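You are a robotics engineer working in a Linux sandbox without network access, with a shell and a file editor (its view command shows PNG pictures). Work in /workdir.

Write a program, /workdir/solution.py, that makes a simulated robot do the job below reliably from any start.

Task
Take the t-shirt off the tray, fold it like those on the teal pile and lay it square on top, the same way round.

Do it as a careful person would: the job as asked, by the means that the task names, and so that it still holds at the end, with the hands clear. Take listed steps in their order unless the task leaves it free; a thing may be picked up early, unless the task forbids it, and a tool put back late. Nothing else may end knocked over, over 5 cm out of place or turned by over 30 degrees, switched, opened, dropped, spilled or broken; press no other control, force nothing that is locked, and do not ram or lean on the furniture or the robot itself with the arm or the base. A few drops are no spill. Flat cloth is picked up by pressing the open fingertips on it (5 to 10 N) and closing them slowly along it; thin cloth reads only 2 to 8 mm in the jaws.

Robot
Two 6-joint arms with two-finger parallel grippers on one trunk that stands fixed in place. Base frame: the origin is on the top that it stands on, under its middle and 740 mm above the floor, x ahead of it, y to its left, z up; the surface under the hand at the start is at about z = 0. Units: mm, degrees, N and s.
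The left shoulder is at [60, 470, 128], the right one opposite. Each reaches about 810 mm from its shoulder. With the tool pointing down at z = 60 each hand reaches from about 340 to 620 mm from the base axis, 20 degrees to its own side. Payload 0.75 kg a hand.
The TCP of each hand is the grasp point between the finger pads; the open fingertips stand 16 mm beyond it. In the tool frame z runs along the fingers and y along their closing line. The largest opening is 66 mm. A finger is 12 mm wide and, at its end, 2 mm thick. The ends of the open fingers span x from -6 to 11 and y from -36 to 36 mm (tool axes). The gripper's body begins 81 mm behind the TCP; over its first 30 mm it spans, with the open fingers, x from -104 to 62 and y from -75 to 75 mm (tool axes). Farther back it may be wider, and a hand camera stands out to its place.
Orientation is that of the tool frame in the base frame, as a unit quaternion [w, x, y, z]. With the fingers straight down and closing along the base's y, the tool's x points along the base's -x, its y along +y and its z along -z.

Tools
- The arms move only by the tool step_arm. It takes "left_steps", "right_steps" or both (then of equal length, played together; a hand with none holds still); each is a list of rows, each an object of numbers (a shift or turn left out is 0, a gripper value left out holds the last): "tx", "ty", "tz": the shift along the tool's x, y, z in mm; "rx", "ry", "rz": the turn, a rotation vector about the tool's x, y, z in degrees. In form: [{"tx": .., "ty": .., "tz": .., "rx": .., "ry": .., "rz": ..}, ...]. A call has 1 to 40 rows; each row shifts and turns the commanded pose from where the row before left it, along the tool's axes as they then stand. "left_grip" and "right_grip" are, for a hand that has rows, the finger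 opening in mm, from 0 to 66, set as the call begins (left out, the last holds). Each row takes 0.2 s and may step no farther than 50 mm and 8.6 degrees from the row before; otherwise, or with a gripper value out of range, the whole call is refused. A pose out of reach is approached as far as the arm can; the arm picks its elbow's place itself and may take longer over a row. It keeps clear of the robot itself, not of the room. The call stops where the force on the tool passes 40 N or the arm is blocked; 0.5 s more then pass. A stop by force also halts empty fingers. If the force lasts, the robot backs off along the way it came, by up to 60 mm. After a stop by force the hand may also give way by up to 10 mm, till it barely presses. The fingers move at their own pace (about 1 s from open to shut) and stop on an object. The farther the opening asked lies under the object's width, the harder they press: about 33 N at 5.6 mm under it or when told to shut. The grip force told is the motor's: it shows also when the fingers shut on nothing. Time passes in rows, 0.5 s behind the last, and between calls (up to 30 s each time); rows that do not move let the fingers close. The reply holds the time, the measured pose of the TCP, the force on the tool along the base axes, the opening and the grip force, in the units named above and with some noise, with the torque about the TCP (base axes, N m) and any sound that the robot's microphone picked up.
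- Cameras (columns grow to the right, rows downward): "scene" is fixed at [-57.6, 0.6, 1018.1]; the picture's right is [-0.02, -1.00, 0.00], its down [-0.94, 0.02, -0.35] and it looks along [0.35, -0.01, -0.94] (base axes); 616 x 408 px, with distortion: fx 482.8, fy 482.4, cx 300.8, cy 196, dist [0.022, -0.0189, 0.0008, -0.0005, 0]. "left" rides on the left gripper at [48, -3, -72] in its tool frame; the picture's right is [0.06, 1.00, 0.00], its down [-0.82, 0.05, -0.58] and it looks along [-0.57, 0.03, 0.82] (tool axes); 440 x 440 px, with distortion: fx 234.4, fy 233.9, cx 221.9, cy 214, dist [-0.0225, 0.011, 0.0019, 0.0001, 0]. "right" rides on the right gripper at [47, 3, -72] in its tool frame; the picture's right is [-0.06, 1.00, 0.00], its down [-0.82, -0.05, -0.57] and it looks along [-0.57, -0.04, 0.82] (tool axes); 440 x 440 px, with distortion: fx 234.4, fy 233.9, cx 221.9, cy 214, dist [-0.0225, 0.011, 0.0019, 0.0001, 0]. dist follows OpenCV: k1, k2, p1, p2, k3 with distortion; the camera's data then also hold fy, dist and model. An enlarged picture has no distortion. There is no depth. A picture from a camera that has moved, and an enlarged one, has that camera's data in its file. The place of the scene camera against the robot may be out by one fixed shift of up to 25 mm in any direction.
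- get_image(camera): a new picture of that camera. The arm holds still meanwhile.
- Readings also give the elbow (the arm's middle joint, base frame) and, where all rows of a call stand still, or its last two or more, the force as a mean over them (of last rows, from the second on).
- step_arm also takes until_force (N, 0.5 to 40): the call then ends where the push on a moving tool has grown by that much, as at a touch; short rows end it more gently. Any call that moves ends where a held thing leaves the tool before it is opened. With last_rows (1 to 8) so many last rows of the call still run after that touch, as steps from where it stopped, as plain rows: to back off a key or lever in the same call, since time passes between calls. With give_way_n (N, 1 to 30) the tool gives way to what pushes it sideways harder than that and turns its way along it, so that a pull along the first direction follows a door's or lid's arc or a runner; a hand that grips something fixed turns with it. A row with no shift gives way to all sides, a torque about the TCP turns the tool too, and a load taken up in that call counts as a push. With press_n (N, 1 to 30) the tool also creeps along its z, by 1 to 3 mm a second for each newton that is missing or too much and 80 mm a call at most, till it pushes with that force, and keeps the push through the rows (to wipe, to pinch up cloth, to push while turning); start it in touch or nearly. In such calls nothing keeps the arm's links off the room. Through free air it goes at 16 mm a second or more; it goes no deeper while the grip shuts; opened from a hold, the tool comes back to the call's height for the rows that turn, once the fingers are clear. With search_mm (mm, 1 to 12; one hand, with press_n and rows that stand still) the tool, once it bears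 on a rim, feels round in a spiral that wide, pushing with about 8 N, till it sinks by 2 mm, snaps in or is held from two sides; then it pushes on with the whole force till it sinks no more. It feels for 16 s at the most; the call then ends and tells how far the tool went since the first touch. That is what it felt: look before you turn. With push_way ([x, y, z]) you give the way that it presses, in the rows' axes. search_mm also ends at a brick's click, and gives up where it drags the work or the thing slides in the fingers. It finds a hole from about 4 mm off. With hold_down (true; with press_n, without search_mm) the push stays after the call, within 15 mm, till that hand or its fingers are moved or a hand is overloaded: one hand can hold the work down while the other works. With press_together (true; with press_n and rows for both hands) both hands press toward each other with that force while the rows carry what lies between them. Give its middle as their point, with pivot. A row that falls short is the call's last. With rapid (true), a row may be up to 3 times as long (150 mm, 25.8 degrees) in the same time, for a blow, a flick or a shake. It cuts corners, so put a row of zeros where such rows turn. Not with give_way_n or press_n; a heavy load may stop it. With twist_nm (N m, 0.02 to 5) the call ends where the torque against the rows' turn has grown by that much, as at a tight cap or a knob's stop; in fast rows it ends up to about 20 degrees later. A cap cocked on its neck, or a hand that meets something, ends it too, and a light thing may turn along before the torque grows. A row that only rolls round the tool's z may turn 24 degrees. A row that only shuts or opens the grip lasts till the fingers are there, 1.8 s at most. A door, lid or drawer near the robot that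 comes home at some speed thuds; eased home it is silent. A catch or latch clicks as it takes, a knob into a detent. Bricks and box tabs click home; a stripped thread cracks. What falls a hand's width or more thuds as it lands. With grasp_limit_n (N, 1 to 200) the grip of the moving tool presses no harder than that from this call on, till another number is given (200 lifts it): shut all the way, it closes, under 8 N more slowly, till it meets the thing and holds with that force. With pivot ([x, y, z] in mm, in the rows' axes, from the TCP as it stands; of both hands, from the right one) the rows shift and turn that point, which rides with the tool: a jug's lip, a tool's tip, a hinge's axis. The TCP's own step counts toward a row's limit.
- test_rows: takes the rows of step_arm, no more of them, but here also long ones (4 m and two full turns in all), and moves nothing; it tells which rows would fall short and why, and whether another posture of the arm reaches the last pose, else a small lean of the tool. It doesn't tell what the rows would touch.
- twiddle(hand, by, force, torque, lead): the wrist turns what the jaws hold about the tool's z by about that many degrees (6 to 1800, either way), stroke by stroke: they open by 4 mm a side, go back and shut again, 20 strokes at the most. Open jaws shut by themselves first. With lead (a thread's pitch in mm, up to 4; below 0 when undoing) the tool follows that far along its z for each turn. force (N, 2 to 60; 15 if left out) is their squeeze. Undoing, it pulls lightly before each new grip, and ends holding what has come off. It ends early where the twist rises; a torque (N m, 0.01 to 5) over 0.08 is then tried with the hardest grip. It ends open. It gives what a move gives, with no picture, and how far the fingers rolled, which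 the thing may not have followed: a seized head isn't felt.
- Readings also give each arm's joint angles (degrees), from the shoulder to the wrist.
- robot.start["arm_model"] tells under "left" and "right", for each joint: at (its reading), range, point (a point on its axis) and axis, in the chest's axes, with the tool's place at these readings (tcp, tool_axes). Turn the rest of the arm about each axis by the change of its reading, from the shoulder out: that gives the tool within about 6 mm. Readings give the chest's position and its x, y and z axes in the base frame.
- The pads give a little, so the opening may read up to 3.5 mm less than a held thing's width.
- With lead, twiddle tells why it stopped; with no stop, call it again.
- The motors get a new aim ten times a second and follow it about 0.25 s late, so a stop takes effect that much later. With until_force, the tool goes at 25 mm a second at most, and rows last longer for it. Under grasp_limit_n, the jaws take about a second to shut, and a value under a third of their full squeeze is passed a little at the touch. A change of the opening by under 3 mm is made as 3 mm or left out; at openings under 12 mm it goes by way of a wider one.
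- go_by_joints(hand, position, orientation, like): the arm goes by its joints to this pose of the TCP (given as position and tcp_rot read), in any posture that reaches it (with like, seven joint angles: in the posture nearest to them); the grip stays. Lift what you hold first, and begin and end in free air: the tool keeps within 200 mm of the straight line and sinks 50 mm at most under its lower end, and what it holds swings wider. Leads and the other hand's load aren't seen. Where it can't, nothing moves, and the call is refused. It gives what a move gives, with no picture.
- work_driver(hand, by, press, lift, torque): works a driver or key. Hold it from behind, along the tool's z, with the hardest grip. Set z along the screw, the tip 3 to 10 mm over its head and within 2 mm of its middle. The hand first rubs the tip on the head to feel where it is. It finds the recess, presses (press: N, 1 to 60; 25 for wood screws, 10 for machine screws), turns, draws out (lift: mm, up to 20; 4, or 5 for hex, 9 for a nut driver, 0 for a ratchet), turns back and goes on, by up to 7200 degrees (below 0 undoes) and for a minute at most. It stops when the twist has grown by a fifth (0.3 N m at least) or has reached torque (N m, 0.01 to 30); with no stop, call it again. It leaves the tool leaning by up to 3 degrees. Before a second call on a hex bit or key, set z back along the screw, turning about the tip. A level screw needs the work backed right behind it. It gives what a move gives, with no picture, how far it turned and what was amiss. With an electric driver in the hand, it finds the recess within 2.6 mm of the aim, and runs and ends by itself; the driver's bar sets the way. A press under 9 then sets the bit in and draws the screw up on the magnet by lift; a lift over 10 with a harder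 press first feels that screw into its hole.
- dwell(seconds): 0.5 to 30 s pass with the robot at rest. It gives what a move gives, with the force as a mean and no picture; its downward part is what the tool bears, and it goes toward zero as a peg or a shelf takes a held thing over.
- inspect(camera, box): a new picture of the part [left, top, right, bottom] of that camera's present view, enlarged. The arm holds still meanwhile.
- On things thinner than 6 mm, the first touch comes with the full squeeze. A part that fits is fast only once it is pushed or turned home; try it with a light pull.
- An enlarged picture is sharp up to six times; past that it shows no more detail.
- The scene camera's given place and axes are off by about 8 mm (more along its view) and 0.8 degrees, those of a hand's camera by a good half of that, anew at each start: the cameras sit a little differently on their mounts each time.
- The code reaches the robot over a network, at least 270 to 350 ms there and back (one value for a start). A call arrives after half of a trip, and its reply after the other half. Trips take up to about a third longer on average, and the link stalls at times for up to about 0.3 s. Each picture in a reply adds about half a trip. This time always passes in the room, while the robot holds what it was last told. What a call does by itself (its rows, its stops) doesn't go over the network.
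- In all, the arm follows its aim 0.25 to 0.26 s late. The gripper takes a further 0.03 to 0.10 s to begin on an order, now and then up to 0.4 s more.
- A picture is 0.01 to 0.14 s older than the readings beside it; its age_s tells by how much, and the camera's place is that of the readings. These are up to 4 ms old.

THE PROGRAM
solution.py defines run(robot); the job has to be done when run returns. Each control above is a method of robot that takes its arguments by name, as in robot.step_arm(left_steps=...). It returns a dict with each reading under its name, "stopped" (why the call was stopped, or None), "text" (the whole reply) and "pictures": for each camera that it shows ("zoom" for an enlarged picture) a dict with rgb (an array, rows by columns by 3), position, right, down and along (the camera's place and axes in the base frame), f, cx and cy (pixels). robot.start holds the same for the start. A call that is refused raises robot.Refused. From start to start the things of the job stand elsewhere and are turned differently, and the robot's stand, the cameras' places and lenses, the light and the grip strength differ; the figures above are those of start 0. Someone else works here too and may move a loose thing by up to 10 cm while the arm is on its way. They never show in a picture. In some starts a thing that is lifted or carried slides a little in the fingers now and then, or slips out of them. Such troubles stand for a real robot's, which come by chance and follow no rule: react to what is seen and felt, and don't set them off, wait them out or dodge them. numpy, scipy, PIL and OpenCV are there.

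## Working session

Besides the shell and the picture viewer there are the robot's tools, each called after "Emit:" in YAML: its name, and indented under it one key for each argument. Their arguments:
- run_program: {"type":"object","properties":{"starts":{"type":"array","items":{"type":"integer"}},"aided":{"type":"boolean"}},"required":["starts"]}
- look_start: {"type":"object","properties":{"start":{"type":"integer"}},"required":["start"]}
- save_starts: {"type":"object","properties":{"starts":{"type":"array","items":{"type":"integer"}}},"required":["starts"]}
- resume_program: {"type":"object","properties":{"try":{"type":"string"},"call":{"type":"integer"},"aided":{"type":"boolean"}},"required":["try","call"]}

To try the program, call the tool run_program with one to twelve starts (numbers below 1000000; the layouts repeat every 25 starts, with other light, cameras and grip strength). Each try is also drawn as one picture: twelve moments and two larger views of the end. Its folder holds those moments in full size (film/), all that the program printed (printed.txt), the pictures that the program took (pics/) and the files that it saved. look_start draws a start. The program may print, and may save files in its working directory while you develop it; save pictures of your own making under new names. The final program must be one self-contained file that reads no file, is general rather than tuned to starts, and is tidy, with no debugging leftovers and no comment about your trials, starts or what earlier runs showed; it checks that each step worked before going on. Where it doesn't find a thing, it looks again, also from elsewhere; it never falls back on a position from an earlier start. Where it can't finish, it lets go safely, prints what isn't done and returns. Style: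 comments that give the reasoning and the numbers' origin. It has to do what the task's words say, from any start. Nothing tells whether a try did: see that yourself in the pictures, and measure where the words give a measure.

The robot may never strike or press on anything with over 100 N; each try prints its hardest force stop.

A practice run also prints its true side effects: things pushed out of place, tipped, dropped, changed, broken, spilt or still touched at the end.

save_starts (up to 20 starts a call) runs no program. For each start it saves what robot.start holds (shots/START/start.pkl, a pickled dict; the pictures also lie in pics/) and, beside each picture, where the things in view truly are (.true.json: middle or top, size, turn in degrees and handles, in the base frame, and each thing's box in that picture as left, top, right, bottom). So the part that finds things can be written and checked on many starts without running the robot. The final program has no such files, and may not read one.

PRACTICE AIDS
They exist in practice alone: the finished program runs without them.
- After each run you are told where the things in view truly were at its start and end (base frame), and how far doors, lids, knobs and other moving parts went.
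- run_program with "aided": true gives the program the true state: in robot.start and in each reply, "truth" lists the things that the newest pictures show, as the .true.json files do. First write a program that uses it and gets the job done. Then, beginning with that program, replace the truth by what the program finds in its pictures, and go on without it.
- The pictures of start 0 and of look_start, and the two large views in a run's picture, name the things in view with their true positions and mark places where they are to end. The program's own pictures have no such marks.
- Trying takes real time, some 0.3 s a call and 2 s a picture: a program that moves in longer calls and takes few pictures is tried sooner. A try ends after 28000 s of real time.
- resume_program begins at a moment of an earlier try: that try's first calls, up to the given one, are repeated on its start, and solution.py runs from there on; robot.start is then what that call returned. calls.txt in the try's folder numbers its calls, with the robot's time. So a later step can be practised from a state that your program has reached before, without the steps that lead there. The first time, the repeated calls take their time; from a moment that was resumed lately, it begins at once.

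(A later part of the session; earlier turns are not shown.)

```bash
cd /workdir; sed -n 1,420p dev/job.py
```

```text
from shape import *

V = {}
MIDDLE = -55.0
PILE_LENGTH, PILE_WIDTH, PILE_TOP = 244.0, 215.0, 41.0
TRAY_ASIDE = Frame([365, -490], 0)


def pair(x, y, z, half, tilt=25.0, forward=0.0, yaw=90.0, **more):
    return {h: ([x, y + SIDE[h] * half, z], tool(-SIDE[h] * yaw, tilt, forward)) for h in HANDS} | more


def spread(x, z, half=240.0, forward=0.0):
    return pair(x, 0, z, half, 0, forward, 65)


def free_of_pole(hand, xy):
    own_side = SIDE[hand] * xy[1]
    return np.array([np.clip(xy[0], 98 if own_side < 10 else 88 if own_side < 130 else 50, 512), xy[1]])


def rectangle(view, mask):
    box = view.xy(cv2.boxPoints(cv2.minAreaRect(view.px(view.outline(mask)).astype(np.float32))))
    a, b = sorted((box[1] - box[0], box[2] - box[1]), key=lambda edge: abs(edge[1]))
    frame = Frame(box.mean(0), wrap(heading(a), 180))
    frame.size, frame.box = np.linalg.norm([a, b], axis=1), box
    return frame


def solid(mask):
    mask = ndimage.binary_fill_holes(largest(ndimage.binary_closing(ndimage.binary_opening(mask, np.ones((3, 3))), np.ones((5, 5)))))
    if mask.sum() < 3000:
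        raise Trouble("no teal cloth in sight")
    return mask


def footprint(cams, top, beyond):
    area = (90, 560), (beyond, 840)
    high, low = View(cams, top - 8, *area), View(cams, 8, *area)
    mask = solid(high.teal & low.teal)
    found = rectangle(high, mask)
    found.points = high.outline(mask)
    show("footprint", high, lines=[found.box], mask=mask)
    note("footprint", found.origin, round(found.angle, 1), found.size)
    return found


def printed(view, mask):
    inner = ndimage.binary_erosion(mask, iterations=8)
    return inner & (view.soft[..., 0] > 0.8 * view.soft[..., 1]) & (view.soft[..., 0] > 1.8 * np.median(view.soft[mask][:, 0]))


def inside(view, mask, point, margin):
    depth = ndimage.distance_transform_edt(mask)
    points = view.points(depth >= min(margin, depth.max()))
    return points[np.argmin(np.linalg.norm(points - point, axis=1))]


def far_end(view, mask, direction):
    points = view.points(mask)
    along = points @ direction
    end = points[along > along.max() - 4]
    end = end[np.argmin(np.linalg.norm(end - end.mean(0), axis=1))]
    inward = unit(points[np.linalg.norm(points - end, axis=1) < 45].mean(0) - end)
    return end + 16 * inward, heading(inward)


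def extent(uv, axis, where, band=8):
    """Least and greatest value along one axis, in a band across the other."""
    values = uv[np.abs(uv[:, 1 - axis] - where) < band, axis]
    if not len(values):
        raise Trouble("the shirt is not where it should lie")
    return np.array([values.min(), values.max()])


def measure_laid(points):
    """Frame of a shirt that lies with its collar away from the robot, with the measures that tell how flat it is."""
    xs = np.arange(140, 331, 10)
    slope, y = np.polyfit(xs, [extent(points, 1, x, 2).mean() for x in xs], 1)
    shirt = Frame([560, y + slope * 560], heading([-1, -slope]))
    uv = shirt.uv(points)
    shoulders = [np.mean([extent(uv, 0, s * v, 2)[0] - np.interp(v, [77, 175], [14, 53]) for v in (100, 120, 140)]) for s in (1, -1)]
    shirt = Frame(shirt.xy(np.mean(shoulders), 0), shirt.angle)
    uv = shirt.uv(points)
    shirt.hem = np.array([extent(uv, 0, v)[1] for v in (-140, 0, 140)])
    shirt.width = min(np.ptp(extent(uv, 1, u)) for u in (250, 300, 350, 400, 440))
    shirt.sleeve = min(extent(uv, 1, 115, 55) * [-1, 1])
    shirt.skew = abs(shoulders[0] - shoulders[1])
    note("laid", shirt.origin, round(shirt.angle, 1), shirt.hem, round(shirt.width), round(shirt.sleeve), round(shirt.skew))
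    return shirt


def ready_to_fold(shirt, slack):
    in_place = abs(wrap(shirt.angle - 180)) < 5 and abs(shirt.origin[0] - 557) < 18 and abs(shirt.origin[1] - MIDDLE) < 35
    return (in_place and shirt.hem.min() > 455 - slack and np.ptp(shirt.hem) < 22 + slack
            and shirt.width > 336 - slack and shirt.sleeve > 205 - slack and shirt.skew < 13 + slack)


def find_print(view, frame):
    """Middle of the logo in the given frame, the slant of the lettering beyond it, and the distance between the two."""
    ink = printed(view, solid(view.teal))
    yellow = view.soft[..., 2] < 0.7 * view.soft[..., 0]
    logo = frame.uv(view.points(ink & largest(ndimage.binary_dilation(ink, iterations=3) & ~yellow)))
    letters = frame.uv(view.points(ink & yellow))
    if len(logo) < 1000 or len(letters) < 200:
        raise Trouble("the print does not show")
    slant = -np.degrees(np.arctan(np.polyfit(letters[:, 1], letters[:, 0], 1)[0]))
    return logo.mean(0), slant, letters[:, 0].mean() - logo[:, 0].mean()


class Job(Rig):
    pile = pile_home = tray = tray_home = None
    pile_out = unsettled = stacked = False

    def cloth(self, view):
        uv = np.abs(self.pile.uv(np.stack([view.x, view.y], -1)))
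        return solid(view.teal & ((uv[..., 0] > PILE_LENGTH / 2 + 40) | (uv[..., 1] > PILE_WIDTH / 2 + 15)))

    def press(self, hands, force, shift=None, rows=6, toward=None, **more):
        if toward is not None:
            more["push_way"] = (self.aim[hands[0]][1].T @ toward).tolist()
        self.move({h: (self.tip(h) + (0 if shift is None else at(shift, 0)), None) for h in hands} | {"rows": rows}, press_n=force, **more)

    def touch(self, hands, force, **more):
        for rows in (8, 5, 5, 5, 5, 5):
            before = {h: self.read(h)[0] for h in hands}
            self.press(hands, force, rows=rows, **more)
            if all(dist(self.read(h)[0], before[h]) < 5 or self.now[h + "_contact_force"][2] > 7 for h in hands):
                return

    def shut(self, hands, force):
        self.press(hands, force, grip={h: 0 for h in hands})
        for h in hands:
            self.adopt(h)
        self.check(hands)

    def holds(self, hand):
        return 0.7 < self.gap(hand) < 24

    def check(self, hands=HANDS):
        if not all(map(self.holds, hands)):
            raise Trouble("nothing in the fingers")

    def approach(self, poses, opening, floor=0.0, hover=75.0):
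        self.move({h: (at(self.tip(h), max(self.tip(h)[2], hover)), None) for h in poses},
                  {h: (at(xy, hover), rot) for h, (xy, rot) in poses.items()},
                  {h: (at(xy, floor + 16) - 8 * rot[:, 2] * [1, 1, 0], rot) for h, (xy, rot) in poses.items()} | {"step": 20},
                  grip={h: opening for h in poses})

    def pinch(self, spots, opening=44, floor=0.0, tilt=0.0, hover=75.0):
        poses = {h: (free_of_pole(h, xy), pinch_pose(h, xy, yaw, tilt)) for h, (xy, yaw) in spots.items()}
        if any(rot is None for _, rot in poses.values()):
            raise Trouble("the cloth is out of reach")
        self.approach(poses, opening, floor, hover)
        self.touch(list(spots), 5)
        self.shut(list(spots), 5)

    def release(self, hands=HANDS, opening=40):
        self.move({"rows": 2}, grip={h: opening for h in hands})

    def clear_hands(self):
        holding = [h for h in HANDS if self.holds(h)]
        empty = [h for h in HANDS if h not in holding]
        if empty:
            self.release(empty)
            self.park(empty)
        if not holding:
            return
        z = max(self.tip(h)[2] for h in holding)
        if z > 90 and len(holding) == 2:
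            half = np.clip(dist(self.tip("left"), self.tip("right")) / 2 - 15, 75, 200)
            self.move(pair(400, MIDDLE, z, half), pair(200, MIDDLE, 70, half))
        elif z > 90:
            self.drop(*holding, z)
        self.release(holding)
        self.park(holding)

    def drop(self, hand, z):
        y = -110 if self.pile_out else 90
        rot = tool(-SIDE[hand] * 50)
        self.move({hand: (at(self.tip(hand), max(z, 420)), None)}, {hand: ([420, y, 380], rot)}, {hand: ([420, y, 300], rot)},
                  {hand: ([150, y if self.pile_out else y + 70, 60], rot)})

    def retry(self, tries, step, *arguments):
        for attempt in range(tries):
            try:
                if self.unsettled:
                    self.clear_hands()
                    self.unsettled = False
                self.attempt = attempt
                return step(*arguments)
            except (Trouble, ValueError) as trouble:
                note("TROUBLE", step.__name__, trouble)
                self.unsettled = True
                if attempt == tries - 1:
                    raise

    def find_tray(self):
        view = self.look((20, 560), (-560, 160), z=20, spare=())
        r, g, b = np.moveaxis(view.soft, 2, 0)
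        wood = np.median(view.soft[(r > 1.25 * b) & view.seen], 0)
        grey = (b / r > 1.22 * wood[2] / wood[0]) & (b > 0.9 * wood[2]) & view.seen & ~view.teal
        mask = largest(ndimage.binary_opening(ndimage.binary_fill_holes(grey) & (view.x < 515), np.ones((9, 9))))
        if mask.sum() < 60000:
            raise Trouble("the tray is not in sight")
        self.tray = rectangle(view, mask)
        show("tray", view, lines=[self.tray.box])
        note("tray", self.tray.origin, round(self.tray.angle, 1), self.tray.size)
        if np.all(np.abs(self.tray.uv(view.points(view.teal))) < self.tray.size / 2, 1).sum() > 4000:
            raise Trouble("the shirt is still on the tray")

    def slide_tray(self, goal):
        def rim(frame, z):
            return at(frame.xy(0, 3 - self.tray_home.size[1] / 2), z), tool(frame.angle)

        start = self.tray
        self.move({"right": rim(start, 90)}, {"right": rim(start, 12), "step": 25}, grip={"right": 40})
        try:
            self.move(grip={"right": 0})
            self.check(["right"])
            corner = [Frame([TRAY_ASIDE.origin[0], self.tray_home.origin[1] - 40], 0)] if TRAY_ASIDE in (start, goal) else []
            self.move(*[{"right": rim(stop, 15)} for stop in corner + [goal]], step=30)
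            self.tray = goal
        finally:
            self.move(grip={"right": 30})
            self.park(["right"])

    def clear_tray(self):
        self.find_tray()
        self.tray_home = self.tray_home or self.tray
        self.slide_tray(TRAY_ASIDE)

    def return_tray(self):
        if self.tray is TRAY_ASIDE:
            self.slide_tray(self.tray_home)
        self.find_tray()
        if dist(self.tray.origin, self.tray_home.origin) > 20 or abs(self.tray.angle - self.tray_home.angle) > 8:
            self.slide_tray(self.tray_home)
            raise Trouble("the tray is not back in its place")

    def unload_tray(self):
        self.lift_heap(25)
        self.find_tray()

    def lift_heap(self, floor):
        view = self.look()
        mask = self.cloth(view)
        centre = inside(view, mask, view.points(mask).mean(0) - [15, 0], 25)
        show("heap", view, centre)
        self.carry_off(centre, floor)

    def carry_off(self, spot, floor):
        hand = "left" if spot[1] > 100 else "right"
        self.pinch({hand: (spot, -SIDE[hand] * 50)}, opening=60, floor=floor, hover=130)
        self.drop(hand, 0)
        self.check([hand])
        self.release([hand], 50)
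        self.park([hand])

    def draw_out(self, spot):
        rot = tool(-50)
        y = 130 if self.in_view([320, 200, 0]) else 50
        for _ in range(3):
            self.pinch({"left": spot})
            self.move({"left": (at(self.tip("left"), 150), None)}, {"left": ([320, y, 560], rot)}, {"rows": 2},
                      {"left": ([320, y - 30, 515], rot)}, {"left": ([320, y + 70, 405], rot)}, {"left": ([320, y + 270, 205], rot)})
            self.check(["left"])
            view = self.look(spare=["right"])
            spot = far_end(view, self.cloth(view), way(-90))
            show("line", view, spot[0])
            if spot[0][1] < y + 60 and pinch_pose("right", *spot) is not None:
                return spot
            self.move({"left": ([320, y + 150, 400], rot)}, {"left": ([320, -100, 400], rot)}, {"left": ([320, -100, 230], rot)},
                      {"left": ([320, 150, 50], rot)})
            self.release(["left"], 50)
            self.park(["left"])
            view, mask = self.find_shirt()
            spot = far_end(view, mask, way(-90))
            show("line", view, spot[0])
        raise Trouble("no corner of the shirt comes free")

    def shake_out(self, spot):
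        self.pinch({"right": self.draw_out(spot)})
        for _ in range(3):
            self.raise_hands()
            self.move(spread(420, 400), spread(430, 360), spread(170, 100, forward=20), pair(150, 0, 34, 240, 0, 35))
            self.check()
            held = {h: self.tip(h)[:2] for h in HANDS}
            view = self.look(spare=())
            if view.hidden_side() == "left":
                self.release(["left"], 50)
                view = self.look(spare=["left"])
            mask = self.cloth(view)
            hand, spot, grip = self.next_grip(view, mask, held)
            note("diag", hand, grip)
            show("diag", view, *([spot[0]] if spot else []))
            if hand is None:
                break
            self.release([hand], 50)
            self.pinch({h: (inside(view, mask, held[h], 12), 90) for h in HANDS if not self.holds(h)} | {hand: spot})
            if grip == "hem":
                return self.hang_by_hem(155)
            if grip == "sleeves":
                return self.hang_by_sleeves(240)
        self.release()
        self.park()
        return "shaken"

    def next_grip(self, view, mask, held):
        outline = Outline(view, mask)
        hem, corner = outline.fit(BOTTOM), outline.hem_corner()
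        sleeve = max((outline.fit(SLEEVE, side=s) for s in (1, -1)), key=lambda frame: frame.score)
        note("grip?", round(hem.score, 2), round(sleeve.score, 2), corner is not None)

        def tip_near(point, outward):
            return far_end(view, mask & (np.hypot(view.x - point[0], view.y - point[1]) < 70), outward)

        if hem.score > 0.66 and all(dist(hem.xy(LENGTH, s * HALF), xy) > 70 for s in (1, -1) for xy in held.values()):
            return None, None, None
        if sleeve.score > (0.8 if corner else 0.66):
            spot = tip_near(sleeve.xy(112, sleeve.side * 268), way(sleeve.angle + sleeve.side * 105))
            hand = "right" if sleeve.origin[1] < spot[0][1] else "left"
            hand, grip = (OTHER[hand], "sleeves") if dist(spot[0], held[hand]) > 375 else (hand, "diagonal")
            if pinch_pose(hand, *spot) is not None:
                return hand, spot, grip
        if corner:
            spot, hand = tip_near(*corner), max(HANDS, key=lambda h: dist(held[h], corner[0]))
            if pinch_pose(hand, *spot) is not None:
                return hand, spot, "hem"
        points = view.points(mask)
        loose = mask & (view.x > points[:, 0].max() - 130) & (np.abs(view.y) < 170)
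        ends = {h: far_end(view, loose, way(SIDE[h] * 42)) for h in HANDS}
        hand = min(HANDS, key=lambda h: np.sum(np.linalg.norm(points - ends[h][0] + 16 * way(ends[h][1]), axis=1) < 50)
                   + 1e4 * (ends[h][0][0] < points[:, 0].max() - 80))
        return hand, ends[hand], "sleeves"

    def hang_by_sleeves(self, half):
        self.raise_hands()
        self.move(*[spread(x, z, half) for x, z in ((250, 450), (125, 430), (125, 375), (210, 270), (440, 70), (505, 32))])
        self.release()
        self.park()
        return "sleeves"

    def lay_by_sleeves(self, view, mask):
        spots = {h: far_end(view, mask & (view.x > 380), way(SIDE[h] * 75)) for h in HANDS}
        self.pinch(spots)
        return self.hang_by_sleeves(min(240, dist(spots["left"][0], spots["right"][0]) / 2 - 8))

    def raise_hands(self):
        self.move({h: (at(self.tip(h), max(self.tip(h)[2], 105)), None) for h in HANDS})
        self.check()

    def lay_by_hem(self, view, mask, corners, angle):
        corners = [inside(view, mask, p, 13) for p in corners]
        crossed, half = corners[0][1] < corners[1][1] - 100, dist(*corners) / 2 + 4
        self.pinch({h: (p, angle + 90) for h, p in zip(HANDS, corners[::-1] if crossed else corners)}, opening=36, tilt=15)
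        if crossed:
            self.swap_hands(half)
        return self.hang_by_hem(half)

    def swap_hands(self, half):
        def crosswise(y, z):
            return {"left": ([305 - half, y, z], tool(-105, 25)), "right": ([305 + half, y, z], tool(60, 25))}

        self.raise_hands()
        self.move(pair(350, MIDDLE, 300, half), pair(380, MIDDLE, 500, half),
                  *[crosswise(y, z) for y, z in ((-130, 470), (-140, 340), (-50, 160), (40, 60), (80, 36))])
        self.check()
        self.release()
        self.park()
        view, mask = self.find_shirt()
        spots = {h: far_end(view, mask & (np.hypot(view.x - 305 - SIDE[h] * half, view.y - 80) < 80), way(90 - SIDE[h] * 45))[0] for h in HANDS}
        show("open", view, *spots.values())
        self.pinch({"left": (spots["left"], 0), "right": (spots["right"], 110)}, opening=40, tilt=15)

    def hang_by_hem(self, half):
        self.raise_hands()
        self.move(*[pair(x, MIDDLE, z, half) for x, z in ((350, 300), (380, 540), (530, 505), (555, 420), (480, 240))],
                  pair(330, MIDDLE, 85, half, forward=10), pair(134, MIDDLE, 42, half), pair(100, MIDDLE, 28, half, step=20))
        self.check()
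        self.release(opening=44)
        self.move(pair(88, MIDDLE, 70, half, step=20))
        self.park()
        return "hem"

    def flatten(self):
        done = ["hem"] if self.attempt else []
        for count in range(V.get("tries", 16)):
            try:
                view, mask = self.retry(1, self.find_shirt)
                face_up = printed(view, mask).sum() > 500
                note("flatten", done, mask.sum(), "print", printed(view, mask).sum())
                show("state", view)
                shirt = measure_laid(view.points(mask)) if done[-1:] == ["hem"] and mask.sum() > 135000 and not face_up else None
                if shirt and ready_to_fold(shirt, max(count - 4, 0)):
                    return shirt
                done.append(self.retry(1, self.spread_out, view, mask, shirt, face_up, done))
            except (Trouble, ValueError):
                done.append("missed")
        raise Trouble("the shirt would not lie flat")

    def find_shirt(self):
        view = self.look(tiles=2)
        return view, self.cloth(view)

    def spread_out(self, view, mask, shirt, face_up, done):
        if done[-2:] == ["missed"] * 2:
            self.lift_heap(0)
            return "moved"
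        stuck = done[-4:] == ["sleeves", "hem"] * 2 or done[-3:] == ["hem"] * 3 or (shirt and shirt.sleeve < 200)
        if shirt and not stuck:
            return self.lay_by_sleeves(view, mask)
        hem = Outline(view, mask).fit(BOTTOM)
        note("hem fit", round(hem.score, 2), round(hem.angle))
        if hem.score > 0.57:
            s = 1 if face_up else -1
            corners = [hem.xy(LENGTH - 15, s * SIDE[h] * (HALF - 20)) for h in HANDS]
            takers = HANDS[::-1] if corners[0][1] < corners[1][1] - 100 else HANDS
            if not stuck and all(pinch_pose(h, p, 0, 15) is not None and p[0] < 530 for h, p in zip(takers, corners)):
                return self.lay_by_hem(view, mask, corners, hem.angle)
```

```bash
cd /workdir; sed -n 420,680p dev/job.py; cat solution.py; cat dev/stub_resume.py; cat dev/V.json; cat dev/dbg.py
```

```text
                return self.lay_by_hem(view, mask, corners, hem.angle)
            corner = inside(view, mask, hem.xy(LENGTH, s * HALF), 12)
            if pinch_pose("left", corner, 0) is not None and corner[0] < 520:
                return self.shake_out((corner, hem.angle + s * 45))
        angles = (135, 90) if done[-1:] == ["hem"] else (-15, 40, 90)
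        ends = [far_end(view, mask & (view.x < 525), way(angle)) for angle in angles]
        return self.shake_out(next((e for e in ends if 260 < dist(e[0], SHOULDER["left"][:2]) < 700), ends[-1]))

    def shirt_points(self, shirt, spare=HANDS):
        view = self.look(ys=(-400, 260), spare=spare)
        show("side", view)
        return shirt.uv(view.points(self.cloth(view)))

    def turn_in(self, hand, shirt, held, end, stretch, wanted):
        s, start = SIDE[hand], tool(shirt.angle + 180)
        self.approach({hand: (free_of_pole(hand, shirt.xy(held * [1, -s])), start)}, 36)
        self.touch([hand], 5)
        self.shut([hand], 5)
        floor = min(self.tip(hand)[2], 12)

        def arc(share, beyond=0.0, up=0.0):
            xy = free_of_pole(hand, shirt.xy((held + (end - held) * (1 - np.cos(np.pi * share)) / 2 - [0, beyond]) * [1, -s]))
            sag = np.clip((dist(xy, SHOULDER[hand][:2]) - 450) / 12, 4, 20)
            z = floor + sag + up + 8 + 10 * share + 0.375 * (held[1] - end[1]) * np.sin(np.pi * share)
            return {hand: (at(xy, z), turn([s * np.radians(20 * share), 0, 0]) @ start)}

        self.move(*[arc(share) for share in np.linspace(0, 1, 7)[1:]], step=25)
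        beyond = 0
        for _ in range(3):
            view = self.look(ys=(-400, 260), spare=())
            show("hold", view)
            u, v = (shirt.uv(view.points(ndimage.binary_opening(view.teal, iterations=2))) * [1, -s]).T
            excess = v[(u > stretch[0]) & (u < stretch[1])].max() - wanted
            note("excess", round(excess), beyond, [round(v[np.abs(u - a) < 2].max(initial=0)) for a in range(40, 480, 30)])
            if excess < 3:
                break
            beyond = min(beyond + min(1.8 * excess, 35), end[1] + 60)
            self.move(arc(1, beyond), step=15)
        self.release([hand], 24)
        self.move(arc(1, beyond + 42, 5), step=15)
        self.park([hand])

    def fold_corner(self, hand, shirt):
        s, deeper = SIDE[hand], 6 * self.attempt
        uv = self.shirt_points(shirt) * [1, -s]
        outer = uv[(uv[:, 0] > 380) & (uv[:, 1] > 60)]
        corner = outer[np.argmax(outer.sum(1))]
        u = extent(uv, 0, corner[1] - 25)[1] - 15 - deeper
        held = np.array([u, extent(uv, 1, u - 5, 6)[1] - 12 - deeper])
        end = np.array([max(u, extent(uv, 0, 30)[1] - 15) + V["pull"], V["hem"]])
        note("corner", hand, held, end)
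        self.turn_in(hand, shirt, held, end, (380, 480), V['hemw'])

    def fold_sleeve(self, hand, shirt):
        s, deeper = SIDE[hand], 8 * self.attempt
        uv = self.shirt_points(shirt) * [1, -s]
        sleeve = uv[(uv[:, 0] > 60) & (uv[:, 0] < 170)]
        held = sleeve[sleeve[:, 1] > sleeve[:, 1].max() - 20 - deeper].mean(0)
        note("sleeve", hand, held)
        self.turn_in(hand, shirt, held, np.array([held[0] - V["span"], 2 * V["top"] - held[1]]), (20, 200), V['topw'])

    def check_strip(self, shirt):
        uv = self.shirt_points(shirt)
        edges = np.array([extent(uv, 1, u) for u in (60, 150, 250, 350, 440)])
        widths = np.ptp(edges, axis=1)
        note("strip", edges.round().tolist(), widths)
        if self.strict and not (186 < widths[:3].max() < 226 and 150 < widths.min() and widths[3:].max() < 222):
            raise Trouble("the sides are not folded straight")

    def halve(self, shirt):
        deeper = 10 * self.attempt
        uv = self.shirt_points(shirt)
        at_top, hem = extent(uv, 1, 60).mean(), extent(uv, 1, 435)
        at_hem, half = hem.mean(), np.ptp(hem) / 2 - V["half"]
        spots = {h: free_of_pole(h, shirt.xy(extent(uv, 0, at_hem - SIDE[h] * half)[1] - 16 - deeper, at_hem - SIDE[h] * half)) for h in HANDS}
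        held = {h: shirt.uv(xy)[0] for h, xy in spots.items()}
        note("hem", held)
        self.pinch({h: (xy, shirt.angle + 90) for h, xy in spots.items()}, opening=36, tilt=33)
        floor = {h: min(self.tip(h)[2], 12) for h in HANDS}

        def arc(share, beyond=0.0, up=0.0):
            leg = {}
            for h in HANDS:
                radius = held[h] - V["line"]
                xy = shirt.xy(V["line"] + radius * np.cos(np.pi * share) - beyond,
                              at_hem + (at_top - at_hem) * share - SIDE[h] * (half + V["taut"] * min(4 * share, 1)))
                leg[h] = at(xy, floor[h] + 10 + up + 22 * share + 0.8 * radius * np.sin(np.pi * share)), tool(shirt.angle + SIDE[h] * 90, 33)
            return leg

        self.move(*[arc(share) for share in np.linspace(0, 1, 9)[1:]], step=30)
        self.release(opening=30)
        self.move(arc(1, 35, 0), arc(1, 40, 60), step=15)
        self.park()

    def find_packet(self):
        view = self.look((180, 620), (MIDDLE - 200, self.packet.box[:, 1].max() + 8 if self.pile_out else MIDDLE + 200), z=12)
        mask = solid(view.teal)
        self.packet = rectangle(view, mask)
        show("packet", view, lines=[self.packet.box])
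        return view.points(mask)

    def fold(self, shirt):
        for h in HANDS:
            for step in V["order"]:
                self.retry(3, getattr(self, "fold_" + step), h, shirt)
        self.check_strip(shirt)
        self.retry(3, self.halve, shirt)
        points = self.find_packet()
        packet, uv = self.packet, shirt.uv(points)
        note("packet", packet.origin, round(packet.angle, 1), packet.size, "fill", round(len(points) / packet.size.prod(), 2), "fold", np.array([extent(uv, 0, v)[1].round() for v in (-70, 0, 70)]),
             "edges", [extent(uv, 1, u).round().tolist() for u in (50, 130, 200)])
        if self.strict and (len(points) < 0.84 * packet.size.prod() or np.abs(packet.size - [PILE_LENGTH, PILE_WIDTH]).max() > 20):
            raise Trouble("the folded shirt is not square")

    def find_pile(self, top=PILE_TOP, beyond=330):
        self.pile = footprint(self.lookout("left", 400), top, beyond)

    def push_pile(self, goal):
        pile = self.pile
        s = np.sign(goal.origin[1] - pile.origin[1])
        rot = tool(s * 90 - np.clip(s * (goal.origin[0] - pile.origin[0]) / 6, -8, 8) + (3 if s > 0 else 0), 12)
        start, behind = pile.xy(0, -s * (PILE_WIDTH / 2 + 45)), goal.xy(0, -s * (PILE_WIDTH / 2 + 2))
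        self.approach({"left": (start, rot)}, 66, hover=170)
        self.touch(["left"], 2, toward=-UP)
        self.press(["left"], 2, behind - start, rows=int(dist(start, behind) / 15), toward=-UP)
        self.adopt("left")
        self.move({"left": (at(behind - [0, s * 30], 30), rot)}, {"left": (at(behind - [0, s * 45], 170), rot)})
        self.park(["left"])
        self.pile = goal

    def fetch_pile(self):
        edge = self.packet.box[:, 1].max()
        self.find_pile(beyond=edge + 8)
        self.pile_home = self.pile_home or self.pile
        self.pile_out = True
        goal = Frame([self.pile_home.origin[0], edge + 25 + PILE_WIDTH / 2], 0)
        self.push_pile(goal)
        view = self.look((100, 540), (edge + 8, edge + 330), PILE_TOP)
        self.pile = footprint(view.cams, PILE_TOP, edge + 8)
        if dist(self.pile.origin, goal.origin) > 40 or np.abs(self.pile.size - [PILE_LENGTH, PILE_WIDTH]).max() > 30:
            raise Trouble("the pile has not come along")

    def clear_pile(self):
        for _ in range(4):
            view = self.look()
            u, v = np.moveaxis(self.pile.uv(np.stack([view.x, view.y], -1)), 2, 0)
            loose = ndimage.binary_opening(view.teal & ((np.abs(u) > PILE_LENGTH / 2 + 30) | (np.abs(v) > PILE_WIDTH / 2 + 20)), iterations=3)
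            in_the_way = loose & (v > -PILE_WIDTH / 2 - 70)
            note("clear", loose.sum(), in_the_way.sum())
            show("clear", view, mask=loose)
            if loose.sum() > 15000 and in_the_way.sum() < 500:
                return
            if loose.sum() > 8000:
                self.carry_off(inside(view, largest(loose), self.pile.xy(0, -PILE_WIDTH / 2 - 80), 20), 0)
            else:
                self.carry_off(self.pile.xy(0, 0), PILE_TOP + 15)
        raise Trouble("the shirt does not come off the pile")

    def return_pile(self):
        top = PILE_TOP + 25 * self.stacked
        if self.attempt:
            self.find_pile(top, 60)
        self.push_pile(self.pile_home)
        self.find_pile(top, 300)
        if dist(self.pile.origin, self.pile_home.origin) > 36:
            raise Trouble("the pile is not back in its place")
        self.pile_out = False

    def lift_packet(self, shirt):
        uv = shirt.uv(self.find_packet())
        middle = extent(uv, 1, extent(uv, 0, 0)[1] - 40).mean()
        across = {h: middle - SIDE[h] * 72 for h in HANDS}
        self.approach({h: (shirt.xy(extent(uv, 0, v)[1] - 12, v), tool(shirt.angle + SIDE[h] * 90, 30)) for h, v in across.items()}, 44, hover=90)
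        self.touch(HANDS, 3)
        self.shut(HANDS, 3)

    def view_pile(self, name, spare=HANDS):
        x, y = self.pile.origin
        view = self.look((x - 200, x + 200), (y - 200, y + 200), 62, spare=spare)
        show(name, view, lines=[self.pile.xy(np.array([[1, 1], [1, -1], [-1, -1], [-1, 1]]) * [PILE_LENGTH / 2, PILE_WIDTH / 2])])
        return view

    def place(self, shirt):
        half, tilt = 74, 30
        self.retry(2, self.lift_packet, shirt)
        x, y = (self.tip("left") + self.tip("right"))[:2] / 2
        self.move(pair(x + 15, y, 90, half, tilt), pair(x + 70, y, 210, half, tilt), pair(x + 70, y, 340, half, tilt), step=30)
        self.check()
        length = PILE_LENGTH - V["held"]
        lane = Frame(self.pile.xy(length - PILE_LENGTH / 2, 0), self.pile.angle + V["bias"])
        sag = {h: 0.0 for h in HANDS}

        def over(d, height):
            return {h: (at(lane.xy(d - length, SIDE[h] * half), PILE_TOP + height + sag[h]),
                        tool(lane.angle - SIDE[h] * 90, tilt + (8 if h == "right" else 0))) for h in HANDS}

        way_down = (V["from"], length - 4), (20, length - 49), (75, length - 94), (140, 68), (length - 25, 36), (length, 25)
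        self.move(over(V["from"], length + 90), over(V["from"], length + 45), {"rows": 2}, step=25)
        self.check()
        sag = {h: np.clip(self.tip(h)[2] - self.where(h)[0][2], 0, 30) for h in HANDS}
        for again in (True, True, False):
            self.move(*[over(*point) for point in way_down], step=15)
            self.check()
            logo, slant, _ = find_print(self.view_pile("held", ()), self.pile)
            collar = logo - 133 * way(slant)
            note("held", logo, round(slant, 1), collar, round(lane.angle - self.pile.angle, 1))
            if not again or abs(collar[1]) < V["near"]:
                break
            self.move(*[over(*point) for point in way_down[-2::-1]], over(V["from"], length + 45), step=20)
            lane = Frame(lane.origin, lane.angle + np.clip(np.degrees(collar[1] / length), -7, 7))
            self.move(over(V["from"], length + 45), {"rows": 2})
        self.release(opening=34)
        self.move(over(length + 40, 28), over(length + 40, 85), step=15)
        self.park()

    def judge(self):
        view = self.view_pile("placed")
        logo, slant, spacing = find_print(view, self.pile)
        collar = logo - 133 * way(slant)
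        uv = self.pile.uv(footprint(view.cams, 66, 0).points)
        overhang = np.abs(uv).max(0) - [PILE_LENGTH / 2, PILE_WIDTH / 2]
        note("judge", "collar", collar, "slant", round(slant, 1), "spacing", round(spacing, 1), uv.min(0), uv.max(0))
        if overhang.max() > 15 or abs(collar[0] + 106) > 18 or abs(collar[1]) > 22 or abs(slant) > 9 or spacing < 51:
            raise Trouble("the shirt does not lie square on the pile")

    def fold_and_stack(self):
        self.strict = self.attempt < V["rounds"] - 1
        if self.pile_out:
            self.stacked = False
            self.retry(2, self.clear_pile)
            self.retry(3, self.return_pile)
        shirt = self.flatten()
        self.fold(shirt)
        self.retry(3, self.fetch_pile)
        self.place(shirt)
        self.stacked = True
        self.judge()

    def work(self):
        self.retry(2, self.calibrate)
        self.retry(2, self.find_pile)
        self.retry(5, self.unload_tray)
        try:
            self.retry(3, self.clear_tray)
            self.retry(V["rounds"], self.fold_and_stack)
        finally:
            if self.pile_out:
                self.retry(3, self.return_pile)
            if self.tray_home:
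                self.retry(3, self.return_tray)
            self.move({h: ([200, SIDE[h] * 330, 330], tool(0)) for h in HANDS})
import os,sys,traceback,json,glob; sys.path.insert(0,'/workdir/dev')
import base,shape,job,dbg
from job import *
dbg.hook(base,shape,job)
def run(robot):
    try: go(robot)
    except Exception: dbg.note(traceback.format_exc()[-700:])
def go(robot):
    k=dbg.start_no()%12
    V.update(order=('sleeve','corner'),pull=[0,7][k%2],span=[0,10][k//2%2],hem=40,hemw=95,top=109,topw=101,bias=1,near=7,half=21,taut=6,line=270,held=24,tries=6,rounds=5,**{'from':-25})
    j=Job(robot); dbg.note(V)
    judge,stack,strip=j.judge,j.fold_and_stack,j.check_strip
    def judged():
        try: judge()
        finally:
            dbg.note('TS',[t for t in j.truth if t['name']=='teal t-shirt'],[(t['centre'],t['yaw']) for t in j.truth if 'folded' in t['name']]); dbg.note('CK placed',j.n)
        dbg.note('GOOD')
    def fold_and_stack():
        if j.now['clock']>250: return
        dbg.note('ROUND',j.attempt); stack()
    def check_strip(shirt):
        j.strict=False; strip(shirt)
    j.judge,j.fold_and_stack,j.check_strip=judged,fold_and_stack,check_strip
    j.work(); dbg.note('END')
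import os,sys,traceback,json,glob,pickle; sys.path.insert(0,'/workdir/dev')
import base,shape,job,dbg
from job import *
dbg.hook(base,shape,job)
def run(robot):
    try: go(robot)
    except Exception: dbg.note(traceback.format_exc()[-700:])
def go(robot):
    V.update(json.load(open('/workdir/dev/V.json'))); k=dbg.start_no()
    robot.start.setdefault('pictures',{})
    if 'scene' not in robot.start['pictures']: robot.start['pictures']['scene']=robot.get_image(camera='scene')['pictures']['scene']
    if 'left_position' not in robot.start:
        robot.start.update({a:b for a,b in robot.dwell(seconds=0.5).items() if a!='pictures'})
    j=Job(robot); dbg.note(V); j.attempt=0; j.strict=False
    f=f'/workdir/dev/cal_{k}.pkl'
    if os.path.exists(f):
        j.scene_error,j.offsets=pickle.load(open(f,'rb'))
        for h in HANDS: j.adopt(h)
    else:
        j.calibrate(); pickle.dump((j.scene_error,j.offsets),open(f,'wb'))
    j.pile=Frame([321,583],0)
    view,mask=j.find_shirt(); shirt=measure_laid(view.points(mask))
    if V['stop']=='strip':
        j.halve=lambda *a:1/0
        j.retry=lambda n,f,*a:f(*a)
    j.fold(shirt)
    if V['stop']=='packet': return
    j.retry(3,j.fetch_pile); j.place(shirt); j.stacked=True
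    try: j.judge()
    except Trouble as e: dbg.note(e)
    dbg.note('TS',[t for t in j.truth if t['name']=='teal t-shirt'],[(t['centre'],t['yaw']) for t in j.truth if 'folded' in t['name']])
    j.attempt=0; j.return_pile()
{"order":["sleeve","corner"],"pull":0,"hem":45,"top":112,"bias":1,"near":8,"half":21,"taut":6,"line":270,"held":24,"from":-25,"tries":6,"rounds":5,"stop":"packet"}
"""development hooks: logging, drawings, checkpoints"""
import os,time,pickle,glob,numpy as np,cv2
T0=time.time(); CUR=[None]
np.set_printoptions(precision=1,suppress=True,linewidth=200)
def start_no(): return int(os.getcwd().split('start')[-1].split('_')[0])
def note(*a):
    r=CUR[0]
    with open('log.txt','a') as f: print(f"[{r.n} {r.now['clock']:.0f}s {time.time()-T0:.0f}r]" if r else '',*a,file=f)
def show(name,view,*marks,lines=(),mask=None):
    os.makedirs('dbg',exist_ok=True); r=CUR[0]; stem=f'dbg/{r.n:03d}_{name}'
    im=view.rgb*(110/max(np.median(view.rgb[view.seen]),1e-3)); im=np.clip(im,0,255).astype(np.uint8).copy()
    pickle.dump(dict(rgb=np.clip(view.rgb*(1 if view.rgb.max()>20 else 100),0,255).astype(np.uint8),x0=view.x0,y0=view.y0,truth=r.truth,tips={h:r.tip(h) for h in r.goal},scale=1 if view.rgb.max()>20 else 100),open(stem+'.pkl','wb'))
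    P=lambda p:tuple(int(v) for v in view.px(np.asarray(p,float)[:2]))
    for a in range(-100,700,100):
        for b in range(-600,900,100): cv2.drawMarker(im,P([a,b]),(255,255,255) if b else (0,0,0),0,6)
    if mask is not None: cv2.drawContours(im,cv2.findContours(mask.astype(np.uint8),cv2.RETR_EXTERNAL,1)[0],-1,(255,0,255),1)
    for l in lines: cv2.polylines(im,[np.int32(view.px(np.asarray(l)[:,:2]).round())],True,(255,255,0),1)
    for m in marks: cv2.circle(im,P(m),7,(255,0,0),2)
    for t in r.truth or []:
        if t['name']=='teal t-shirt':
            for s,p in zip('HHSSN',t['own_corners']+[t['neck']]):
                if p[2]<70: cv2.putText(im,s,(P(p)[0]-6,P(p)[1]+6),0,.6,(255,255,255),2)
    cv2.imwrite(stem+'.png',im[:,:,::-1])
def hook(*mods):
    for m in mods: m.note=note; m.show=show
    Rig=mods[0].Rig; old=Rig.call; init=Rig.__init__
    def __init__(s,robot):
        s.n=0; s.truth=robot.start.get('truth'); CUR[0]=s; init(s,robot)
    def call(s,name,**k):
        r=old(s,name,**k); s.n+=1
        if r.get('truth'): s.truth=r['truth']
        if name=='step_arm':
            x=[l for l in r['text'].split('\n') if not l.startswith(('left_','right_','chest','clock')) and 'joints allow' not in l]
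            note('  ',*[f"{h[0]} {s.where(h)[0]} F{np.array(r[h+'_contact_force'])} g{r[h+'_finger_gap']}/{r[h+'_finger_force']:.0f}" for h in ('left','right') if h+'_steps' in k],*x)
        return r
    Rig.__init__=__init__; Rig.call=call
def save(s,name):
    d={k:v for k,v in s.__dict__.items() if k!='robot'}; pickle.dump(d,open(f'st_{s.n}.pkl','wb')); note('CK',name,'call',s.n,truth(s))
def restore(cls,robot,path):
    s=cls.__new__(cls); s.__dict__.update(pickle.load(open(path,'rb'))); s.robot=robot; CUR[0]=s
    if 'left_position' in robot.start: s.now=robot.start
    return s
def truth(s):
    t=[t for t in s.truth or [] if t['name']=='teal t-shirt']
    return str({k:t[0].get(k) for k in ('own_corners','neck','lies_open','top_z')}).replace('.0','') if t else ''
```

```bash
cd /workdir; cat dev/lg.sh dev/res.py dev/crop.py dev/pick.py dev/seq.py; dev/lg.sh 035 'TROUBLE|strip|packet|judge|GOOD|Error|laid|held \[' | cut -c1-200 | head -150
```

```text
#!/bin/bash
# short logs: lg.sh run pattern
for d in $(ls -d /workdir/runs/$1_* | sort -V); do echo "== $(basename $d)"; grep -v '^\[[0-9]* [0-9]*s [0-9]*r\]    ' $d/log.txt | grep -E "$2" | sed -E 's/ [0-9]+r\]/]/; s/np.float64//g; s/array//g; s/\.0([],])/\1/g; s/([0-9]\.[0-9])[0-9]+/\1/g; s/  +/ /g' | cut -c1-${3:-170}; done
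"""true outline of the placed shirt in the frame of the true pile top, from the TS lines of the logs"""
import sys,glob,re,ast,numpy as np
np.set_printoptions(precision=0,suppress=True,linewidth=200)
for run in sorted(glob.glob(f'/workdir/runs/{sys.argv[1]}_*'),key=lambda r:int(r.split('start')[1])):
    for l in open(run+'/log.txt'):
        if '] TS ' in l:
            a,b=l.split('] TS ')[1].split('}] ')
            t=ast.literal_eval(a+'}]')[0]; p=max(ast.literal_eval(b),key=lambda q:q[0][2]); c=np.array(p[0][:2]); ang=np.radians(p[1]-90)
            R=np.array([[np.cos(ang),np.sin(ang)],[-np.sin(ang),np.cos(ang)]]); f=lambda q:(np.array(q)[...,:2]-c)@R.T
            k=f(t['corners']); e=k[0]-k[3] if abs((k[0]-k[3])[0])>abs((k[0]-k[1])[0]) else k[0]-k[1]
            us,vs=np.sort(k[:,0]),np.sort(k[:,1])
            print(run.split('/')[-1],'u',us,'v',vs,'turn %.1f'%((np.degrees(np.arctan2(e[1],e[0]))+90)%180-90),'neck',f(t['neck']),'own',f(t['own_corners']).round().tolist(),'top',t['top_z'])
import sys,glob,cv2,numpy as np,os,pickle
# crop.py runs patterns height x0 x1 y0 y1
H=int(sys.argv[3]); x0,x1,y0,y1=map(int,sys.argv[4:8]); ims=[]
for r in sys.argv[1].split(','):
  for run in sorted(glob.glob(f'/workdir/runs/{r}*' if '_' not in r else f'/workdir/runs/{r}')):
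    for f in sorted(set(f for p in sys.argv[2].split(',') for f in glob.glob(f'{run}/dbg/{p}.png'))):
        d=pickle.load(open(f[:-3]+'pkl','rb')); im=cv2.imread(f)
        im=cv2.warpAffine(im,np.float32([[1,0,y1-d['y0']],[0,1,x1-d['x0']]]),(y1-y0,x1-x0))
        im=cv2.resize(im,(int(im.shape[1]*H/im.shape[0]),H),interpolation=cv2.INTER_AREA); im=cv2.convertScaleAbs(im,alpha=1.45)
        cv2.putText(im,f.split('start')[1].split('/')[0]+':'+os.path.basename(f)[:-4],(2,14),0,.5,(0,0,255),2); ims.append(im)
n=max(1,min(len(ims),1850//ims[0].shape[1])); ims+=[ims[0]*0]*(-len(ims)%n)
cv2.imwrite('/workdir/v.png',np.vstack([np.hstack(ims[i:i+n]) for i in range(0,len(ims),n)]))
# pick.py height x0 x1 y0 y1 cols run:call ...
import sys,glob,cv2,numpy as np,os,pickle
H,x0,x1,y0,y1,n=map(int,sys.argv[1:7]); ims=[]
for a in sys.argv[7:]:
    r,*cs=a.split(':')
    for c in cs:
        f=sorted(glob.glob(f'/workdir/runs/{r}/dbg/{int(c):03d}_*.png'))[0]
        d=pickle.load(open(f[:-3]+'pkl','rb')); im=cv2.imread(f)
        im=cv2.warpAffine(im,np.float32([[1,0,y1-d['y0']],[0,1,x1-d['x0']]]),(y1-y0,x1-x0))
        im=cv2.resize(im,(int(im.shape[1]*H/im.shape[0]),H),interpolation=cv2.INTER_AREA); im=cv2.convertScaleAbs(im,alpha=1.5)
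        cv2.putText(im,r.split('start')[1]+':'+os.path.basename(f)[:-4],(2,14),0,.5,(0,0,255),2); ims.append(im)
ims+=[ims[0]*0]*(-len(ims)%n)
cv2.imwrite('/workdir/v.png',np.vstack([np.hstack(ims[i:i+n]) for i in range(0,len(ims),n)]))
import sys,glob,cv2,numpy as np,pickle
# seq.py height run:first:last ...
H=int(sys.argv[1]); ims=[]
for a in sys.argv[2:]:
    r,lo,hi=a.split(':')
    for f in sorted(f for k in ('state','diag','line','open') for f in glob.glob(f'/workdir/runs/{r}/dbg/*{k}.png')):
        if not int(lo)<=int(f.split('/')[-1][:3])<=int(hi): continue
        d=pickle.load(open(f[:-3]+'pkl','rb')); im=cv2.imread(f)
        im=cv2.warpAffine(im,np.float32([[1,0,380-d['y0']],[0,1,620-d['x0']]]),(720,600))
        im=cv2.resize(im,(int(720*H/600),H),interpolation=cv2.INTER_AREA); im=cv2.convertScaleAbs(im,alpha=1.45)
        cv2.putText(im,r.split('start')[1]+':'+f.split('/')[-1][:-4],(2,14),0,.5,(0,0,255),2); ims.append(im)
n=max(1,min(len(ims),1900//ims[0].shape[1])); ims+=[ims[0]*0]*(-len(ims)%n)
cv2.imwrite('/workdir/v.png',np.vstack([np.hstack(ims[i:i+n]) for i in range(0,len(ims),n)]))
== 035_start136
[161 379s] laid [519.6 -96.1] 175.1 [441.6 438.4 437.7] 320 153 31
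[228 573s] TROUBLE spread_out stopped in row 22 (left hand): the held thing left the tool; the commanded pose is now the measured one
[271 689s] TROUBLE spread_out stopped in row 23 (right hand): the held thing left the tool; the commanded pose is now the measured one
[300 752s] TROUBLE fold_and_stack the shirt would not lie flat
== 035_start137
[84 207s] laid [560.9 -51.3] -179.8 [471.5 475. 479.4] 345 214 1
[127 301s] strip [[-101, 100], [-107, 102], [-105, 108], [-101, 108], [-91, 100]] [201. 209. 213. 209. 191.]
[137 333s] packet [431.5 -53. ] 0.0 [245. 224.] fill 0.8 fold [249. 252. 248.] edges [[-104, 101], [-109, 105], [-111, 109]]
[160 396s] held [ 6.5 12.3] -3.6 [-126.2 20.7] 1.0
[164 410s] held [9. 3.1] 3.6 [-123.7 -5.2] 6.4
[168 420s] judge collar [-124.5 -3.2] slant 2.3 spacing 59.0 [-130.5 -127.5] [137.5 116.5]
[168 420s] TROUBLE fold_and_stack the shirt does not lie square on the pile
== 035_start138
[86 201s] laid [ 493.1 -109.3] 173.3 [435.5 433.8 419.6] 173 141 60
[117 304s] laid [553.4 -37.5] -178.6 [482.3 479.8 480.3] 346 236 13
[135 363s] TROUBLE fold_and_stack the shirt would not lie flat
== 035_start139
[82 201s] laid [557.9 -44.1] -179.0 [484.8 480.9 482.4] 348 221 2
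[124 292s] strip [[-86, 104], [-90, 98], [-94, 99], [-95, 97], [-94, 96]] [190.3 188.3 193.1 192.1 189.3]
[134 318s] packet [422.5 -54. ] 0.0 [243. 202.] fill 0.8 fold [256. 257. 253.] edges [[-86, 103], [-90, 103], [-93, 107]]
[146 349s] TROUBLE fetch_pile stopped in row 30 (left hand): the force on the tool passed its limit at 40 N (the readings are from after the stop); the commanded pose is 
[172 416s] held [ 7.5 10.8] -2.4 [-125.3 16.4] 1.0
[176 430s] held [6.5 1.8] 1.4 [-126.5 -1.4] 5.3
[180 439s] judge collar [-130.2 1.4] slant 0.7 spacing 57.0 [-131.5 -136.5] [131.5 102.5]
[180 439s] TROUBLE fold_and_stack the shirt does not lie square on the pile
== 035_start140
[85 206s] laid [554.8 -53.5] -179.4 [479.5 483.9 477.1] 342 219 4
[127 299s] strip [[-83, 96], [-89, 101], [-99, 107], [-100, 107], [-93, 97]] [179.1 190.2 206.1 207. 190.2]
[137 334s] packet [423. -63.5] 0.0 [244. 209.] fill 0.8 fold [252. 254. 251.] edges [[-92, 94], [-89, 102], [-95, 109]]
[161 398s] held [13.6 5.2] -0.9 [-119.3 7.4] 1.0
[165 412s] held [13. 1.] 2.5 [-119.9 -4.7] 2.9
[169 426s] judge collar [-120.3 -6.4] slant 3.3 spacing 56.3 [-132.3 -121.1] [133.4 102. ]
[169 426s] GOOD
== 035_start141
[82 209s] laid [559.9 -50.9] -180.0 [479.9 481.9 482. ] 342 226 3
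[123 303s] strip [[-93, 102], [-98, 104], [-103, 110], [-103, 113], [-104, 104]] [195. 202. 213. 216. 208.]
[132 332s] packet [418.9 -58.5] -1.0 [246.2 216.3] fill 0.8 fold [254. 264. 259.] edges [[-99, 106], [-96, 108], [-101, 112]]
[155 396s] held [ 6.1 15.3] -5.4 [-126.3 27.8] 1.0
[159 410s] held [0.3 5.4] -0.2 [-132.7 5.8] 8.0
[163 420s] judge collar [-132.1 4. ] slant 0.2 spacing 56.1 [-134.1 -135.5] [127.7 108.1]
[163 420s] TROUBLE fold_and_stack the shirt does not lie square on the pile
== 035_start142
[68 155s] TROUBLE spread_out stopped in row 4 (right hand): the held thing left the tool; the commanded pose is now the measured one
[92 224s] TROUBLE spread_out nothing in the fingers
[132 336s] laid [555.9 -27.3] -176.9 [491.2 489.4 493. ] 340 212 5
[173 430s] strip [[-115, 77], [-114, 78], [-112, 84], [-105, 78], [-93, 100]] [192.6 192.6 196.3 183.3 192.8]
[183 457s] packet [412.3 -18. ] 2.4 [244.5 202.1] fill 0.9 fold [263. 264. 259.] edges [[-116, 85], [-118, 84], [-117, 82]]
[207 520s] held [ 3.6 -2.4] -1.1 [-129.4 0.2] 1.0
[211 530s] judge collar [-125.1 -7.7] slant 1.0 spacing 56.8 [-136.9 -123.4] [126.9 122.5]
[211 530s] TROUBLE fold_and_stack the shirt does not lie square on the pile
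== 035_start143
[83 209s] laid [557.4 -58.5] 179.8 [468.8 477.5 479.1] 346 212 5
[124 304s] strip [[-100, 103], [-103, 102], [-99, 103], [-90, 99], [-77, 101]] [203. 205. 202. 189. 178.]
[134 332s] packet [428.7 -58.1] 3.4 [245.2 210. ] fill 0.9 fold [247. 249. 247.] edges [[-103, 98], [-105, 101], [-101, 109]]
[157 395s] held [15.8 10.4] -1.6 [-117.2 14. ] 1.0
[161 409s] held [10.2 2.6] 1.6 [-122.8 -1.1] 4.6
[165 418s] judge collar [-121.6 -8.3] slant 4.6 spacing 57.2 [-130.4 -122.3] [138.5 102.6]
[165 418s] TROUBLE fold_and_stack the shirt does not lie square on the pile
== 035_start144
[82 200s] laid [558.3 -43.6] -179.0 [473. 473.4 474.9] 345 221 5
[123 292s] strip [[-116, 75], [-115, 88], [-110, 101], [-106, 103], [-94, 95]] [191. 202.9 211. 209. 189.1]
[133 319s] packet [417.3 -41. ] -2.0 [250.5 222.9] fill 0.8 fold [261. 264. 254.] edges [[-112, 74], [-115, 90], [-115, 99]]
[156 382s] held [-11.2 12.9] -2.1 [-144.1 17.9] 1.0
[160 396s] held [-12.7 0.1] 2.1 [-145.6 -4.9] 5.7
[164 406s] judge collar [-135.4 -19.9] slant 6.8 spacing 57.1 [-134.9 -140.5] [142.2 121. ]
[164 406s] TROUBLE fold_and_stack the shirt does not lie square on the pile
== 035_start145
[127 356s] laid [554.3 -48.6] -179.8 [472.8 470.3 475.8] 340 222 8
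[168 450s] strip [[-95, 103], [-101, 105], [-105, 109], [-103, 110], [-93, 101]] [198. 206. 214. 213. 194.]
[177 475s] packet [414.9 -55.9] -2.7 [246.9 216.2] fill 0.8 fold [256. 262. 252.] edges [[-95, 101], [-101, 103], [-104, 108]]
[201 541s] held [8.9 8.8] 0.5 [-124.1 7.6] 1.0
[205 555s] held [7.1 3.8] 2.9 [-125.8 -3. ] 3.0
[209 565s] judge collar [-127.3 -0.1] slant 1.7 spacing 54.8 [-141.2 -140.8] [133.8 106.9]
[209 565s] TROUBLE fold_and_stack the shirt does not lie square on the pile
== 035_start146
[84 206s] laid [556.6 -57.7] 180.0 [474.7 475.6 476.6] 343 227 2
[125 296s] strip [[-94, 102], [-99, 97], [-101, 99], [-96, 102], [-84, 101]] [196. 196. 200. 198. 185.]
[134 321s] packet [421.1 -60.8] -1.5 [248.7 200.2] fill 0.9 fold [254. 260. 256.] edges [[-92, 104], [-96, 101], [-99, 99]]
[158 385s] held [ 2.1 -1. ] -0.8 [-130.8 0.8] 1.0
[162 394s] judge collar [-131.6 5.3] slant -2.1 spacing 55.6 [-129.6 -131.1] [130.9 101.8]
[162 394s] TROUBLE fold_and_stack the shirt does not lie square on the pile
== 035_start147
[87 220s] laid [504.3 -28.8] -175.0 [422.9 428.9 436.7] 66 174 5
[118 321s] laid [554.3 -46.6] -178.6 [478.2 480.3 472.8] 341 221 4
[157 415s] strip [[-80, 106], [-86, 99], [-88, 97], [-87, 99], [-89, 91]] [186.4 185.4 185.7 186.4 180.4]
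[167 443s] packet [420.4 -58.9] -0.3 [255.6 189.4] fill 0.9 fold [260. 261. 256.] edges [[-77, 106], [-84, 101], [-87, 100]]
[179 474s] TROUBLE fetch_pile stopped in row 30 (left hand): the force on the tool passed its limit at 40 N (the readings are from after the stop); the commanded pose is 
[205 540s] TROUBLE fold_and_stack the print does not show
[221 585s] TROUBLE return_pile the pile is not back in its place
[244 633s] TROUBLE return_pile the pile is not back in its place
[267 680s] TROUBLE return_pile the pile is not back in its place
```

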